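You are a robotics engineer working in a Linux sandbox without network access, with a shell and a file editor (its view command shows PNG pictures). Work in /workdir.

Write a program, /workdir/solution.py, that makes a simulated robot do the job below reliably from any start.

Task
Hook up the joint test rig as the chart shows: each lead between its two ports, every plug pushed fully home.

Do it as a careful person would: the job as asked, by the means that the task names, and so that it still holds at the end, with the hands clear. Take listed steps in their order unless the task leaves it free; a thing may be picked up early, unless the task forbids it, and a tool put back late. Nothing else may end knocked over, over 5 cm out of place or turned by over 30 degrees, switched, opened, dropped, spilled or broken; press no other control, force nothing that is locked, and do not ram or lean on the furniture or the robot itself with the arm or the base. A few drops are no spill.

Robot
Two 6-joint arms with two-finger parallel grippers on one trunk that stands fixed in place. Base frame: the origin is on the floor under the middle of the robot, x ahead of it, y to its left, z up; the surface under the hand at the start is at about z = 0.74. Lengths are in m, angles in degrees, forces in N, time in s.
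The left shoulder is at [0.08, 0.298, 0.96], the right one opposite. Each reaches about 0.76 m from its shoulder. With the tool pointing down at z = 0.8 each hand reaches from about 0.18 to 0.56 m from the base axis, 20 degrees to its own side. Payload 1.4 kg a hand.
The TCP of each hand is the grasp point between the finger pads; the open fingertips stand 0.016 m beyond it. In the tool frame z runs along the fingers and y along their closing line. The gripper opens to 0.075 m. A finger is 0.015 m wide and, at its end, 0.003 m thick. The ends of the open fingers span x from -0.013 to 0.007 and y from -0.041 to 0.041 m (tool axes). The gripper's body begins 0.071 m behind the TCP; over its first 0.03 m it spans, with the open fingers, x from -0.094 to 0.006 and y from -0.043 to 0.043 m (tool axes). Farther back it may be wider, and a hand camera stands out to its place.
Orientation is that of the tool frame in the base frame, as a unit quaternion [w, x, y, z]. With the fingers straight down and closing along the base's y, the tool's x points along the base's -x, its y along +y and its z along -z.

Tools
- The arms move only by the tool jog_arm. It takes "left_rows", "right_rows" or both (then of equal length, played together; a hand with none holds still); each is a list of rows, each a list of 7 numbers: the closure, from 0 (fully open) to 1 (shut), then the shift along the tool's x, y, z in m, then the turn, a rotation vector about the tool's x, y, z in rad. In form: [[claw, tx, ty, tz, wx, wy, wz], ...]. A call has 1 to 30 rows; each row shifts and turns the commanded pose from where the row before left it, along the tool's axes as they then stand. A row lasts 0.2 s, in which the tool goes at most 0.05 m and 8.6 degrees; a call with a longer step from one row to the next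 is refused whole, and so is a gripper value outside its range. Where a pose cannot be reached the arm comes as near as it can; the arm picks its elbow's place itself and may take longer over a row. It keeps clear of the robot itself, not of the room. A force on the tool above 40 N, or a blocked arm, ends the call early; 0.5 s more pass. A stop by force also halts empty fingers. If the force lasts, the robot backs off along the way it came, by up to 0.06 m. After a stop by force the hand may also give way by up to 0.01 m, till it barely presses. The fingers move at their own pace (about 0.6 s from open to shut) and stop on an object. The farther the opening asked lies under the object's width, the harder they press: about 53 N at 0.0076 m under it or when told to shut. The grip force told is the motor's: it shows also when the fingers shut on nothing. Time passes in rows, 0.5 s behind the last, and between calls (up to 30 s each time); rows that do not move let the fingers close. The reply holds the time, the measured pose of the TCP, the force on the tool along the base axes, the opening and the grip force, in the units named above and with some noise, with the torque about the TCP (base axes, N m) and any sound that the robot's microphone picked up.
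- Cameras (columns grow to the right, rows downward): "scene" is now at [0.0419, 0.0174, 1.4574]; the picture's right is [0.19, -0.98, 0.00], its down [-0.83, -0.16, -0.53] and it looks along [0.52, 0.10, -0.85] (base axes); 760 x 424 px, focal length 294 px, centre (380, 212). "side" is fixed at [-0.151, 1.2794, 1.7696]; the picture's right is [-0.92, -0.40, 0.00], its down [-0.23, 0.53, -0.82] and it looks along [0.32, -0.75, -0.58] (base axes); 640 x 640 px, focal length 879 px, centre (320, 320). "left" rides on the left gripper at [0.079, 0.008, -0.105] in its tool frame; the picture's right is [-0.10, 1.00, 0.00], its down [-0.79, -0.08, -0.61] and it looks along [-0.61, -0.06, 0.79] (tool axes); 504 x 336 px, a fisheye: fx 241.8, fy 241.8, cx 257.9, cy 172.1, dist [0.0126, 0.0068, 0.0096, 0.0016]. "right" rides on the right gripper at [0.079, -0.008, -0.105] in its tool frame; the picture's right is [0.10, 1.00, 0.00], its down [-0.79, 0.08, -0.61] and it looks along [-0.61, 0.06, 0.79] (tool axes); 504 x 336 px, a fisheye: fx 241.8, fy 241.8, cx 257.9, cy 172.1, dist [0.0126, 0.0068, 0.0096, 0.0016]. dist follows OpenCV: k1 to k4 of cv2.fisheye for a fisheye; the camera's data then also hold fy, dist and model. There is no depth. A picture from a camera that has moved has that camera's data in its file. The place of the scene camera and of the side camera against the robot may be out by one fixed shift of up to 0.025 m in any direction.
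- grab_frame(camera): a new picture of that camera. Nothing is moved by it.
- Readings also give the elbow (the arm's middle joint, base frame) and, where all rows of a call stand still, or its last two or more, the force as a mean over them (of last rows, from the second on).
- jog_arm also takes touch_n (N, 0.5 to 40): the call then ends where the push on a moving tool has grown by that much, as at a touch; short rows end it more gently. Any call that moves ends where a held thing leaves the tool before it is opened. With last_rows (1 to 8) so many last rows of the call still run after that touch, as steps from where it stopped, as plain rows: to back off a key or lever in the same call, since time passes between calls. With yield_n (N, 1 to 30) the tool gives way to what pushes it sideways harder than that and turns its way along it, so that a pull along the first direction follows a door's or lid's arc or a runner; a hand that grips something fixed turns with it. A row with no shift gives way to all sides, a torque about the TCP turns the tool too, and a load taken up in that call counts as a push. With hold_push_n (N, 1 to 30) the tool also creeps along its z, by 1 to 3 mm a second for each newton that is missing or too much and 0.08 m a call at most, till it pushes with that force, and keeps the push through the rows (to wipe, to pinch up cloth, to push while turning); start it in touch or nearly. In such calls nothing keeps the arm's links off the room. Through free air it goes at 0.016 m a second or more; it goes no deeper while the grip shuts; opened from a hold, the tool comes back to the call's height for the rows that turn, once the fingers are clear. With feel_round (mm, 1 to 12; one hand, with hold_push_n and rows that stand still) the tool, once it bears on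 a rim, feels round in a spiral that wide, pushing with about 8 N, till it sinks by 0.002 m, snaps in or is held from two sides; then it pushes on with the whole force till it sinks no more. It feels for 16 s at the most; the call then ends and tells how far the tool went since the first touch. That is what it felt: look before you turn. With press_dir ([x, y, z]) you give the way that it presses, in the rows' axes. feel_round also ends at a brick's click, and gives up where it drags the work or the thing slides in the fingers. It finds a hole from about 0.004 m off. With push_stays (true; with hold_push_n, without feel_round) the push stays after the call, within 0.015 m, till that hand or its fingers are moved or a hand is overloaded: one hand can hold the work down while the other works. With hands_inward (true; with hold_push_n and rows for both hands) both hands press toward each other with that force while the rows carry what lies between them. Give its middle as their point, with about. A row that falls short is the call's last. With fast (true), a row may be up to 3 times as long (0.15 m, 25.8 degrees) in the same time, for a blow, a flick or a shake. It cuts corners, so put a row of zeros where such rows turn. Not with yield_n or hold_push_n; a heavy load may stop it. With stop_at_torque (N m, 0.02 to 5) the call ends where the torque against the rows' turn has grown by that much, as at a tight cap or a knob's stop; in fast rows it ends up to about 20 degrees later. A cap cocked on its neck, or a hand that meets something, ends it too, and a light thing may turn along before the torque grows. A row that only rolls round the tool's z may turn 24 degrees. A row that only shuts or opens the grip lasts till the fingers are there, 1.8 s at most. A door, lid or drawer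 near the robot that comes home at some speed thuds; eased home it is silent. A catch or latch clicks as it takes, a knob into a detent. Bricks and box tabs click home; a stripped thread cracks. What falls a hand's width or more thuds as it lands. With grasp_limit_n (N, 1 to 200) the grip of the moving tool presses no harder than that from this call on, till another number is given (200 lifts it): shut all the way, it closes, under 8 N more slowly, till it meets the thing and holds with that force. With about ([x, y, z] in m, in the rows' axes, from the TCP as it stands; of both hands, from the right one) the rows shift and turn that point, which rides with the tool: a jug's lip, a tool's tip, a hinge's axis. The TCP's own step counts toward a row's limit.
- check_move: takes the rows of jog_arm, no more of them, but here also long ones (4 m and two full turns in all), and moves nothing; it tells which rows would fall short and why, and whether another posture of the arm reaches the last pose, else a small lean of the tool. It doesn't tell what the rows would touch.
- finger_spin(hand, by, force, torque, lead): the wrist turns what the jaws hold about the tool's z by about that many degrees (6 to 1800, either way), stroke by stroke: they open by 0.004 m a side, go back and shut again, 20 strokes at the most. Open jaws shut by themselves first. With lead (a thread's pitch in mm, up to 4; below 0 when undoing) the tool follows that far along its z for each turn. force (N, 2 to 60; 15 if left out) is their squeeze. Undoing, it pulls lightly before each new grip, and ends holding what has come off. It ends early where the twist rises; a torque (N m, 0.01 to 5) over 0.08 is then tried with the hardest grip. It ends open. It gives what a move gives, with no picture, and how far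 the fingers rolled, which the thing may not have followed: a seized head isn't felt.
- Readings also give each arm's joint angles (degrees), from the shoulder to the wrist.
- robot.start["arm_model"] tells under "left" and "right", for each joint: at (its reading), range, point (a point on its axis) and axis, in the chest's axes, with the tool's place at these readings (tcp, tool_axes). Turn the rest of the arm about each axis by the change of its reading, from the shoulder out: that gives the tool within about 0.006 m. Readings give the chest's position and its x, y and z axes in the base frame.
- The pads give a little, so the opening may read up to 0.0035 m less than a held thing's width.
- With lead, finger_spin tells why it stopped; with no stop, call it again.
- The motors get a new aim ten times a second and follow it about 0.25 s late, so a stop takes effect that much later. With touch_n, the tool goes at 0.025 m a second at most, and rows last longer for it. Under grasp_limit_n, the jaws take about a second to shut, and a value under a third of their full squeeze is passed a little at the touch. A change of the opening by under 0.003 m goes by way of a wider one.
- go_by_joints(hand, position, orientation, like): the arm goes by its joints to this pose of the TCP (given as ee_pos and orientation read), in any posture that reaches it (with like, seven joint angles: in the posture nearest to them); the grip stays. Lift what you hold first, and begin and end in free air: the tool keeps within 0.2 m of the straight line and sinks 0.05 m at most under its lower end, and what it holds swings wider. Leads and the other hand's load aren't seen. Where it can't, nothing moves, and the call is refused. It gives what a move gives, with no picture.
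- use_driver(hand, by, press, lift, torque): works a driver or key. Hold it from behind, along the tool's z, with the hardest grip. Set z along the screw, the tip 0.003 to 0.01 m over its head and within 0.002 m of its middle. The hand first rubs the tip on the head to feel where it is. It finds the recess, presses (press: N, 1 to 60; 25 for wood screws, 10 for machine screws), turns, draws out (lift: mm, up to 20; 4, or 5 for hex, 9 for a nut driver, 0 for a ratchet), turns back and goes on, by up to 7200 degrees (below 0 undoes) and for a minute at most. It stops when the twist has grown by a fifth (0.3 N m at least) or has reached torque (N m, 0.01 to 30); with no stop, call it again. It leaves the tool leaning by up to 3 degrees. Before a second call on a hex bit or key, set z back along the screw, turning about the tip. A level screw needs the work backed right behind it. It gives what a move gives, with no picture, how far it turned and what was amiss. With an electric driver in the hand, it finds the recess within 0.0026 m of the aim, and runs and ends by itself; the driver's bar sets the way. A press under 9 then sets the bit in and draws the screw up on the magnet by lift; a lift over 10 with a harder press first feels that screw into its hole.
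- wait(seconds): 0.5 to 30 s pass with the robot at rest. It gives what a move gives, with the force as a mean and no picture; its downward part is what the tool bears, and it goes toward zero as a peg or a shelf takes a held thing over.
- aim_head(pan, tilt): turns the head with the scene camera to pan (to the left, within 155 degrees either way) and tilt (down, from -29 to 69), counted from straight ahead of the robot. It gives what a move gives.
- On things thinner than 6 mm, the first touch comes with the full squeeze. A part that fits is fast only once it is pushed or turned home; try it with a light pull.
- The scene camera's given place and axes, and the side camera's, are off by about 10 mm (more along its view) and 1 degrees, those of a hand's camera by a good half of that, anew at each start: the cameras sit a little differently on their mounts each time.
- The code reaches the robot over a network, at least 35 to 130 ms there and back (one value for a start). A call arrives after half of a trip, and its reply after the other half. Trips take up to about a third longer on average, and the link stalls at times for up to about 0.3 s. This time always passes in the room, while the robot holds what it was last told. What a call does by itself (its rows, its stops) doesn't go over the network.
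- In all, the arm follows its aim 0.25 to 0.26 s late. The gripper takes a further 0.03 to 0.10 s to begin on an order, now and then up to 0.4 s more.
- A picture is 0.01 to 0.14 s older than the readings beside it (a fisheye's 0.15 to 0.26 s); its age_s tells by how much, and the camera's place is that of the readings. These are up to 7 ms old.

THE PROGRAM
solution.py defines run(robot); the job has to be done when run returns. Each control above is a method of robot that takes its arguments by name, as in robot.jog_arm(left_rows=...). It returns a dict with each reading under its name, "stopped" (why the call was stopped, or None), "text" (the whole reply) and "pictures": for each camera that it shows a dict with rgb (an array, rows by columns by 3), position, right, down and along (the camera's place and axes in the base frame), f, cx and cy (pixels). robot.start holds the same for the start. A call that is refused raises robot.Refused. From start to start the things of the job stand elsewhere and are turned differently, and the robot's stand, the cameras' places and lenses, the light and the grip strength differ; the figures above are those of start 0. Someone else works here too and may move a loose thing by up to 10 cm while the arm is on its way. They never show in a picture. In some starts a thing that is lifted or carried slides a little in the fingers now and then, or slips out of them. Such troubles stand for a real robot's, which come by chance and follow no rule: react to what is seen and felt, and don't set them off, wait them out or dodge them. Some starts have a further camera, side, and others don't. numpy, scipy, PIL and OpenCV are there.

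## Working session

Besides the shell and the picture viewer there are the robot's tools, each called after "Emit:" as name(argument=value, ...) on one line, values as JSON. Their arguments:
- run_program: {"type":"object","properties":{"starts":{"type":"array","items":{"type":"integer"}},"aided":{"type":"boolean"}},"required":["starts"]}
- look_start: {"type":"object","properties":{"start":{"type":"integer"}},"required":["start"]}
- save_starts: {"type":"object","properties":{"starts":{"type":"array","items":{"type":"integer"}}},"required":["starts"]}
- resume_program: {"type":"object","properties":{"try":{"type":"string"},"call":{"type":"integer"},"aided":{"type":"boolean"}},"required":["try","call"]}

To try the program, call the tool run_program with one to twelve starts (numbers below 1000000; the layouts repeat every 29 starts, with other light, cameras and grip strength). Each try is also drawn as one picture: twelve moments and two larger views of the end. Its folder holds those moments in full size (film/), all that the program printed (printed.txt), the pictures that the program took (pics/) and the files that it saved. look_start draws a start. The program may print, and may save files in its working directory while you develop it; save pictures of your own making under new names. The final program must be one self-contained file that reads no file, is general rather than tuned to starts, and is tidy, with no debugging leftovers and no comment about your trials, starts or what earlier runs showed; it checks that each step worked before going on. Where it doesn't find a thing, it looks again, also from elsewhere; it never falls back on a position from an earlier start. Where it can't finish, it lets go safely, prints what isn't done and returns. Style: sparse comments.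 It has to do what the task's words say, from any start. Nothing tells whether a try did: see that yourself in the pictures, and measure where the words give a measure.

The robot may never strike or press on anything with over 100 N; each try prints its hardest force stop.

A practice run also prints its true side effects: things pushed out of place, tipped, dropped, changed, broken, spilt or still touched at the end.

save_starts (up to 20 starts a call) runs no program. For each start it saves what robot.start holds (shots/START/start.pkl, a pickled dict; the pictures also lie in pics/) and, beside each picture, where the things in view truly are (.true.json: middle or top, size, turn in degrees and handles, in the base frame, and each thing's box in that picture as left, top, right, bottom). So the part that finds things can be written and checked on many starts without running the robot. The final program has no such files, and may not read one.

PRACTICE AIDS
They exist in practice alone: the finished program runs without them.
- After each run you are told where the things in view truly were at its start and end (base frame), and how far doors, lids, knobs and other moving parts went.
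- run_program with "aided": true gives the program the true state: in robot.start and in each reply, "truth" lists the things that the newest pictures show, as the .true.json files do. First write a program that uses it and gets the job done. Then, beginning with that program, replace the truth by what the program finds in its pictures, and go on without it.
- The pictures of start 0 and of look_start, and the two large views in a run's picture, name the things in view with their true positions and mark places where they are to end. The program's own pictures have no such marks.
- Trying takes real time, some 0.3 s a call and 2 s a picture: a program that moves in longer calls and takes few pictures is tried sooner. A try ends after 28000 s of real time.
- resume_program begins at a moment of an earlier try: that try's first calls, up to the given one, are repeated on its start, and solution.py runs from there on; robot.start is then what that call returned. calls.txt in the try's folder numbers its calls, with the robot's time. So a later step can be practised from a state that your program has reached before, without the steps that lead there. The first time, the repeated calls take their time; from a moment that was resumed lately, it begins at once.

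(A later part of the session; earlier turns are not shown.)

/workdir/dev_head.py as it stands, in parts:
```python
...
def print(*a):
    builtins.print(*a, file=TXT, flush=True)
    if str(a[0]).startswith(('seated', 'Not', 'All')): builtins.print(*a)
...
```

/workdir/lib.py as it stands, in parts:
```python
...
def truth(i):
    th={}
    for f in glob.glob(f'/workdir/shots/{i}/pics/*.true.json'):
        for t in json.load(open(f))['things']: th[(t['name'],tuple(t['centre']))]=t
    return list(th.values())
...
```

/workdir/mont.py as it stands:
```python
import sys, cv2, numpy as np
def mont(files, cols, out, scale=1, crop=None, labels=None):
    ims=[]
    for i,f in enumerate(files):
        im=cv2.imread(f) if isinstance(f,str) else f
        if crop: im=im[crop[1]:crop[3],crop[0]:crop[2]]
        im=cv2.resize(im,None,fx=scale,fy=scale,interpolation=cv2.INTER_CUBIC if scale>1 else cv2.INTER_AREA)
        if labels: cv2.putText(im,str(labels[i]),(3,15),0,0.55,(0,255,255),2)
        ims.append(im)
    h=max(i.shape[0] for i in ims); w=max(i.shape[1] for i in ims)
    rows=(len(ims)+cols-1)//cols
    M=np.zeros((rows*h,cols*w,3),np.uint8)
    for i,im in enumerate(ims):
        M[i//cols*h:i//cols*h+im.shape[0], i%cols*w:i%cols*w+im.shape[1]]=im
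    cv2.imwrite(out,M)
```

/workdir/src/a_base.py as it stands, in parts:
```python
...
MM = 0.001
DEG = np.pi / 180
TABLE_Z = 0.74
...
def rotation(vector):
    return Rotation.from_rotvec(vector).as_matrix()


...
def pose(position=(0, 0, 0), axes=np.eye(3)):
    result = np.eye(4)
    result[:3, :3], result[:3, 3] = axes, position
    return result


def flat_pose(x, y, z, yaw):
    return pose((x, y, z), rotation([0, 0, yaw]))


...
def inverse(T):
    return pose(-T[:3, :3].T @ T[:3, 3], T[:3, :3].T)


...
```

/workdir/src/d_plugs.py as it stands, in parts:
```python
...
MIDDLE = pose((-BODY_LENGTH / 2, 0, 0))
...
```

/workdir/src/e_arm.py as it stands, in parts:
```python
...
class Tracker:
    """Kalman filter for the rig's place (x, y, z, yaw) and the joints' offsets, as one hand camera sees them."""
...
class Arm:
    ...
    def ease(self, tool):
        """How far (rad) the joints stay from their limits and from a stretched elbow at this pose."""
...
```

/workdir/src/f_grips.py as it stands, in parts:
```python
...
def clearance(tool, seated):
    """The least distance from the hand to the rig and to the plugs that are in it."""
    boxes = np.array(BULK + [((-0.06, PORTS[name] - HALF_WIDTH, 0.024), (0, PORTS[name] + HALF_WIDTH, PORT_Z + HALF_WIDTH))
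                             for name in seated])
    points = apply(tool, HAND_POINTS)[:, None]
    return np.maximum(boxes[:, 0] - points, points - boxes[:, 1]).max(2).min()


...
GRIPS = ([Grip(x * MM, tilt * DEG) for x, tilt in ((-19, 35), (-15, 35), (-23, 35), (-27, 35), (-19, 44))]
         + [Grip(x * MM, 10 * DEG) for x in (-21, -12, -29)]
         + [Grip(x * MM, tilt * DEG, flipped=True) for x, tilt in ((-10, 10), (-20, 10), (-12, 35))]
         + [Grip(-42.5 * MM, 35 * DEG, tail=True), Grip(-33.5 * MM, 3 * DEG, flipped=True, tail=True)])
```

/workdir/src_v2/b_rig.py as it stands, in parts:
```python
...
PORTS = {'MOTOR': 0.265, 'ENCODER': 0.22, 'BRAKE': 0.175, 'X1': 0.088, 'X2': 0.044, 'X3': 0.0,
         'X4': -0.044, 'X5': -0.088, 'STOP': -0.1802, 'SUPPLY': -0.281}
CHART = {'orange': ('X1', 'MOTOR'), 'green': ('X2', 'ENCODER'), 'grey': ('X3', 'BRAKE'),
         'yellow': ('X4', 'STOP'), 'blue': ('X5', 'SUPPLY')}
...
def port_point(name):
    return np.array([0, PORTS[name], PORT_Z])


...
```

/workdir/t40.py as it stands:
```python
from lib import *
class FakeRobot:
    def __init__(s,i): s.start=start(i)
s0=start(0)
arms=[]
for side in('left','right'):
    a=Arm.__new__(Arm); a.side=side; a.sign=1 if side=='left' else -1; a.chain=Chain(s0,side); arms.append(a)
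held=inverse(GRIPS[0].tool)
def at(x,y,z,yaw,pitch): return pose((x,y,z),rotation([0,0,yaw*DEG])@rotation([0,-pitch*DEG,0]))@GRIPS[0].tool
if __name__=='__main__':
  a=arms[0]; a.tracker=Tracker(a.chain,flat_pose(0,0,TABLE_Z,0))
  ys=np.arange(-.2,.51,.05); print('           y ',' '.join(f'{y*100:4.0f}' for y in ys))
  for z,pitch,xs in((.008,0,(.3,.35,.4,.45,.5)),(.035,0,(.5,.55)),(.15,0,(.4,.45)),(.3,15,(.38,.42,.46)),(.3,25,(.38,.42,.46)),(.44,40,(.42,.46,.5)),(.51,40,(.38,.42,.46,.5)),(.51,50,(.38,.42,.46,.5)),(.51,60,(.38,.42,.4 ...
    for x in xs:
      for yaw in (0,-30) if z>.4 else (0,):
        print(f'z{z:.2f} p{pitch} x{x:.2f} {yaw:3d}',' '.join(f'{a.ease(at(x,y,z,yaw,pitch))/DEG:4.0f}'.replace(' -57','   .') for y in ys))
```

```bash
cd /workdir && cat > t41.py <<'E'
from t40 import *
for i in range(29):
    th=truth(i); man=[t for t in th if t['name']=='manifold']
    if not man: print(i,'no manifold'); continue
    rx,ry=man[0]['centre'][0]+.242,man[0]['centre'][1]+.457; rig=flat_pose(rx,ry,TABLE_Z,0)
    for a in arms: a.tracker=Tracker(a.chain,rig)
    txt=f'{i} {rx:.2f} {ry:.2f} '
    for c in CHART:
        ps=sorted([t for t in th if t['name']==c+' plug'],key=lambda t:-t['centre'][1]); ports=sorted(CHART[c],key=lambda p:-PORTS[p]); best=[]
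        if len(ps)!=2: txt+=f' {c}?'; continue
        for t,port,side in zip(ps,ports,(1,-1)):
            yaw=[v for k,v in t.items() if 'turn' in k or 'yaw' in k][0]+90; x,y=np.array(t['centre'][:2])-(rx,ry)
            for a in arms:
                e=[a.ease(at(x+.015,y,.008,yaw,0)),a.ease(at(0,PORTS[port],.035,0,0)),max(a.ease(at(-.075,PORTS[port]-side*.1,.5,w,55)) for w in (0,-25*a.sign)),a.ease(at(-.1,PORTS[port],.3,10*side,20))]
                best.append((min(e)/DEG,a.side[0]+port))
        b=max(best); txt+=f' {b[1]:8s}{b[0]:4.0f}'
    print(txt)
E
python t41.py
```

```text
0 0.55 0.11  lX1       51 lENCODER  46 lX3       29 rSTOP     35 lX5       25
1 0.55 0.11  lX1       41 lENCODER  52 lBRAKE    31 rSTOP     35 lX5       25
2 0.55 -0.04  lMOTOR    53 lENCODER  30 lBRAKE    46 rX4       38 rSUPPLY   56
3 0.55 0.01  lMOTOR    56 lENCODER  55 lBRAKE    35 rSTOP     42 rSUPPLY   45
4 0.55 -0.04  lMOTOR    54 lENCODER  31 rX3      -57 rX4       38 rSUPPLY   56
5 0.50 0.01  lX1       49 lENCODER  38 lX3       37 rX4       43 rX5       51
6 0.55 0.01  lX1       40 lENCODER  36 lBRAKE    38 rSTOP     50 rSUPPLY   22
7 0.55 0.01  lMOTOR    42 lENCODER  55 lBRAKE    45 rSTOP     47 rSUPPLY   56
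8 0.50 0.06  lX1       47 lENCODER  50 lX3       32 rSTOP     42 rSUPPLY   54
9 0.55 0.11  lX1       52 lENCODER  44 lX3       28 rSTOP     35 lX5       25
10 0.55 0.01  lMOTOR    54 lENCODER  20 lBRAKE    35 rSTOP     46 rSUPPLY   56
11 0.55 0.01  lMOTOR    44 lENCODER  54 lBRAKE    51 rSTOP     50 rSUPPLY   51
12 no manifold
13 0.50 0.06  lMOTOR    31 lENCODER  47 lBRAKE    38 rSTOP     36 rSUPPLY   54
14 0.55 0.01  lMOTOR    51 lENCODER  19 lBRAKE    51 rX4       28 rSUPPLY   29
15 0.55 0.01  lMOTOR    56 lENCODER  50 lBRAKE    31 rSTOP     30 rSUPPLY   49
16 0.55 0.06  lMOTOR    48 lENCODER  48 lBRAKE    45 rSTOP     44 rSUPPLY   39
17 no manifold
18 0.55 0.01  lMOTOR    44 lENCODER   8 lBRAKE    49 rSTOP     50 rSUPPLY   30
19 0.55 0.06  lX1       47 lENCODER  52 lBRAKE    34 rSTOP     36 rSUPPLY   29
20 0.55 0.11  lX1       52 lENCODER  56 lBRAKE    49 rSTOP     35 lX5       25
21 0.55 -0.04  lMOTOR    54 lENCODER  44 lBRAKE    46 rSTOP     39 rSUPPLY   52
22 0.55 0.01  lMOTOR    47 rX2       -0 lBRAKE    42 rSTOP     40 rSUPPLY   46
23 0.55 0.06  lX1       47 lENCODER  27 lBRAKE    55 rSTOP     44 rSUPPLY   37
24 0.55 0.01  lMOTOR    48 lENCODER  36 lBRAKE    47 rSTOP     50 rSUPPLY   56
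25 0.55 0.06  lMOTOR    56 lENCODER  27 lBRAKE    48 rSTOP     44 rSUPPLY   33
26 0.55 0.01  lMOTOR    56 lENCODER   4 lBRAKE    39 rSTOP     38 rSUPPLY   38
27 0.55 0.01  lMOTOR    48 lENCODER  31 lBRAKE    51 rSTOP     50 rSUPPLY   46
28 0.55 0.01  lMOTOR    47 lENCODER  21 lBRAKE    33 rSTOP     50 rSUPPLY   21
```

```bash
cd /workdir && grep -n -A28 'right blue X5' runs/019_start5/log.txt | cut -c1-150 | head -40; sed -n 55,75p runs/019_start5/calls.txt | cut -c1-260
```

```text
31:right blue X5 [-77.0 -33.3 8.3 0.0 0.0 19.0]
32-  18 c68 t130 sight s0.83 body 1.00 relief 0.00 plug [-76.5 -36.3 10.2 0.1 -14.3 16.6]
33-  grip 0 1.0 [0. 0. 0.]
34-  19 c70 t134 sight s0.84 body 0.93 relief 1.00 plug [-74.2 -35.2 7.1 -0.2 -0.5 16.9]
35-  20 c72 t137 sight s0.85 body 0.93 relief 1.00 plug [-74.5 -35.5 7.0 -0.1 -0.3 17.1]
36-  21 c76 t141 sight s0.72 body 0.92 relief 1.00 plug [-75.0 -35.6 7.2 -0.3 -0.0 17.3]
37-  creep 3 [3.23 1.53 4.86]
38-  creep 0.7 [-0.31  0.61  0.72]
39-  width 15.8
40-  22 c80 t146 refit s0.71 body 0.84 relief 1.00 change [-0.4 0.3 -0.1 -0.4 -0.5 0.6]
41-  23 c80 t146 held s0.71 held [-0.2 0.3 -2.1 -0.4 -0.4 0.6] plug [-75.4 -34.3 7.6 -0.1 -0.6 17.8]
42-  landing [-0.1  -0.27  0.01]
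43-  24 c82 t150 lift s0.00 
44-  25 c84 t153 lift s0.00 
45-  26 c86 t156 lift s0.00 
46-  27 c89 t166 lift s0.00 
47-  28 c91 t171 lift s0.00 
48-  29 c94 t173 lift s0.00 
49-  30 c95 t173 refit s0.00 body 0.57 relief 0.78 change [0.0 -0.0 -0.4 0.1 1.4 -0.0]
50-  31 c95 t173 held s0.00 held [-0.1 0.3 -2.5 -0.3 1.1 0.6] plug [-179.1 -271.4 284.2 1.2 -40.8 -0.9]
51-  32 c100 t180 held s0.00 held [-0.1 0.3 -2.5 -0.3 1.1 0.6] plug [-162.0 -257.8 274.8 0.3 -39.8 1.0]
52-  before [-156.58 -170.06  239.02]
53-  land [-153.92 -170.1   241.94]
54-  33 c107 t192 held s0.00 held [-0.1 0.3 -2.5 -0.3 1.1 0.6] plug [-146.3 -270.4 332.6 6.3 -47.7 -5.4]
55-  34 c113 t201 held s0.00 held [2.7 0.4 -3.5 -0.3 1.1 0.6] plug [-160.2 -258.2 276.5 0.3 -39.5 1.2]
56-  before [-154.44 -169.35  241.65]
57-  land [-152.   -169.18  243.9 ]
58-  35 c120 t213 held s0.00 held [2.7 0.4 -3.5 -0.3 1.1 0.6] plug [-142.4 -269.3 336.8 6.5 -47.9 -5.3]
59-  36 c126 t223 held s0.00 held [5.5 0.6 -4.5 -0.3 1.1 0.6] plug [-158.2 -258.4 275.9 0.2 -39.6 1.1]
55 103.6 s jog_arm
56 105.2 s jog_arm
57 108.3 s jog_arm
58 108.4 s grab_frame
59 112.8 s jog_arm
60 114.7 s jog_arm
61 114.8 s grab_frame
62 117.8 s jog_arm
63 119.3 s jog_arm
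64 121.7 s jog_arm
65 123.2 s go_by_joints
66 123.4 s grab_frame
67 130.5 s jog_arm
68 130.6 s grab_frame
69 134.4 s jog_arm
70 134.5 s grab_frame
71 137.0 s jog_arm
72 137.2 s grab_frame
73 138.8 s jog_arm
74 140.0 s jog_arm
75 141.2 s jog_arm
```

```bash
cd /workdir && python - <<'E'
from lib import *
for g in GRIPS[:5]:
    print([ (p[:3],round(clearance(pose(port_point(p))@g.tool,set(PORTS)-{p})/MM,1)) for p in ('MOTOR','ENCODER','X2','X3','STOP','SUPPLY')])
print('pitch of plug in hand -> clearance at ENCODER')
for dx in (0,-3,-6):
  print(dx,[(p,round(clearance(pose(port_point('ENCODER'))@inverse(inverse(GRIPS[0].tool)@pose((dx*MM,0,0))@MIDDLE@pose(axes=rotation([0,p*DEG,0]))@inverse(MIDDLE)),{'MOTOR'})/MM,1)) for p in (-15,-10,-5,0,5,10,15)])
E
grep -B12 'askew' runs/019_start16/log.txt | cut -c1-150 | head -30
```

```text
[('MOT', np.float64(4.6)), ('ENC', np.float64(4.6)), ('X2', np.float64(7.6)), ('X3', np.float64(7.6)), ('STO', np.float64(7.6)), ('SUP', np.float64(7.6))]
[('MOT', np.float64(0.6)), ('ENC', np.float64(0.6)), ('X2', np.float64(3.6)), ('X3', np.float64(3.6)), ('STO', np.float64(3.6)), ('SUP', np.float64(3.6))]
[('MOT', np.float64(8.6)), ('ENC', np.float64(8.6)), ('X2', np.float64(11.6)), ('X3', np.float64(11.6)), ('STO', np.float64(11.6)), ('SUP', np.float64(11.6))]
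[('MOT', np.float64(8.8)), ('ENC', np.float64(8.8)), ('X2', np.float64(13.4)), ('X3', np.float64(13.4)), ('STO', np.float64(15.6)), ('SUP', np.float64(15.6))]
[('MOT', np.float64(10.8)), ('ENC', np.float64(10.8)), ('X2', np.float64(10.8)), ('X3', np.float64(10.8)), ('STO', np.float64(10.8)), ('SUP', np.float64(10.8))]
pitch of plug in hand -> clearance at ENCODER
0 [(-15, np.float64(-7.6)), (-10, np.float64(-4.3)), (-5, np.float64(-1.6)), (0, np.float64(4.6)), (5, np.float64(9.3)), (10, np.float64(10.4)), (15, np.float64(10.8))]
-3 [(-15, np.float64(-8.4)), (-10, np.float64(-4.8)), (-5, np.float64(-1.9)), (0, np.float64(1.6)), (5, np.float64(6.3)), (10, np.float64(7.4)), (15, np.float64(7.9))]
-6 [(-15, np.float64(-10.1)), (-10, np.float64(-5.3)), (-5, np.float64(-2.2)), (0, np.float64(0.4)), (5, np.float64(3.4)), (10, np.float64(4.4)), (15, np.float64(5.0))]
  112 c394 t652 sight s0.63 body 0.96 relief 1.00 plug [-87.0 235.3 8.0 -3.0 7.5 49.7]
  113 c398 t656 sight s0.00 body 0.81 relief 1.00 plug [-86.9 235.6 8.3 -3.0 7.2 49.5]
  creep 3 [-0.66 -1.11  4.33]
  creep 0.7 [ 0.09 -0.15  0.96]
  width 15.9
  114 c402 t661 refit s0.55 body 0.83 relief 1.00 change [-0.6 -0.5 -0.2 0.5 -1.2 -0.6]
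  115 c402 t661 held s0.55 held [-0.9 -0.5 -1.3 0.5 -1.1 -0.6] plug [-85.9 234.8 8.1 0.1 6.1 48.9]
  116 c404 t666 held s0.91 held [-0.9 -0.5 -1.3 0.5 -1.1 -0.6] plug [-39.6 221.8 34.9 0.4 -0.1 0.6]
  117 c409 t672 held s0.90 held [-0.9 -0.5 -1.3 0.5 -1.1 -0.6] plug [-21.1 216.6 35.8 -0.3 -0.1 0.0]
  before [-15.5   -1.09  -0.73]
  land [-11.6    1.41  -0.53]
  118 c416 t682 held s0.89 held [-0.9 -0.5 -1.3 0.5 -1.1 -0.6] plug [-9.4 221.2 34.6 0.0 0.4 0.2]
  giving up: the plug sits askew in the fingers
--
  123 c434 t715 sight s0.69 body 0.93 relief 1.00 plug [-133.1 201.0 8.3 -1.4 7.6 54.2]
  creep 3 [-1.05 -2.22  2.48]
  creep 0.7 [-1.76  2.1  -1.53]
  creep 0 [-0.05 -0.87  0.65]
  width 15.6
  124 c439 t720 refit s0.76 body 0.80 relief 1.00 change [-0.6 -0.5 -0.1 0.4 -1.2 -0.6]
  125 c439 t720 held s0.76 held [-0.9 -0.5 -0.9 0.4 -1.0 -0.6] plug [-131.8 201.3 8.2 0.2 6.2 53.7]
  126 c441 t725 held s0.89 held [-0.9 -0.5 -0.9 0.4 -1.0 -0.6] plug [-40.7 220.5 30.4 0.1 0.0 0.5]
  127 c446 t731 held s0.90 held [-0.9 -0.5 -0.9 0.4 -1.0 -0.6] plug [-21.4 216.1 35.6 -0.0 -0.1 -0.3]
  before [-14.7   -0.99  -0.7 ]
  land [-9.36  0.93  0.33]
  128 c453 t741 held s0.89 held [-0.9 -0.5 -0.9 0.4 -1.0 -0.6] plug [-8.6 221.6 34.6 0.1 0.3 0.2]
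  giving up: the plug sits askew in the fingers
```

```bash
cd /workdir && grep -h 'heard\|stopped' runs/01[6-9]*/log.txt | sed 's/[0-9.]\+/N/g' | cut -c1-110 | sort | uniq -c | sort -rn | head -20; grep -n -B1 -A2 'not where' runs/019_start1/log.txt | cut -c1-140 | head; python show.py 019_1 lost 1.5
```

```text
    113   push N heard: snap
      5     heard: pop
      3     heard: thud
      2 TROUBLE stopped in row N (left hand): the held thing left the tool; the comma
      2 TROUBLE stopped in row N (left hand): the force on the tool passed its limit a
      1 TROUBLE stopped in row N (right hand): the held thing left the tool; the comm
      1 TROUBLE left green XN stopped in row N (left hand): the held thing left the tool; the commanded pose is now th
      1 TROUBLE left green ENCODER stopped in row N (left hand): the held thing left the tool; the commanded pose is n
      1   giving up: stopped in row N (right hand): the held thing left the tool; the commanded pose is now the measur
      1   giving up: stopped in row N (left hand): the held thing left the tool; the commanded pose is now the measure
      1   giving up: stopped in row N (left hand): the arm was blocked; the commanded pose is now the measured one
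176-  102 c325 t529 lost s0.62 score 0.38
177:TROUBLE the plug is not where it was
178-  103 c328 t534 survey s0.00 loose  scores yel0.62
179-  order 5.7 green yellow
--
181-  104 c330 t539 lost s0.63 score 0.39
182:TROUBLE the plug is not where it was
183-  105 c333 t544 survey s0.00 loose  scores yel0.62
184-  order 6.7 green yellow
--
```

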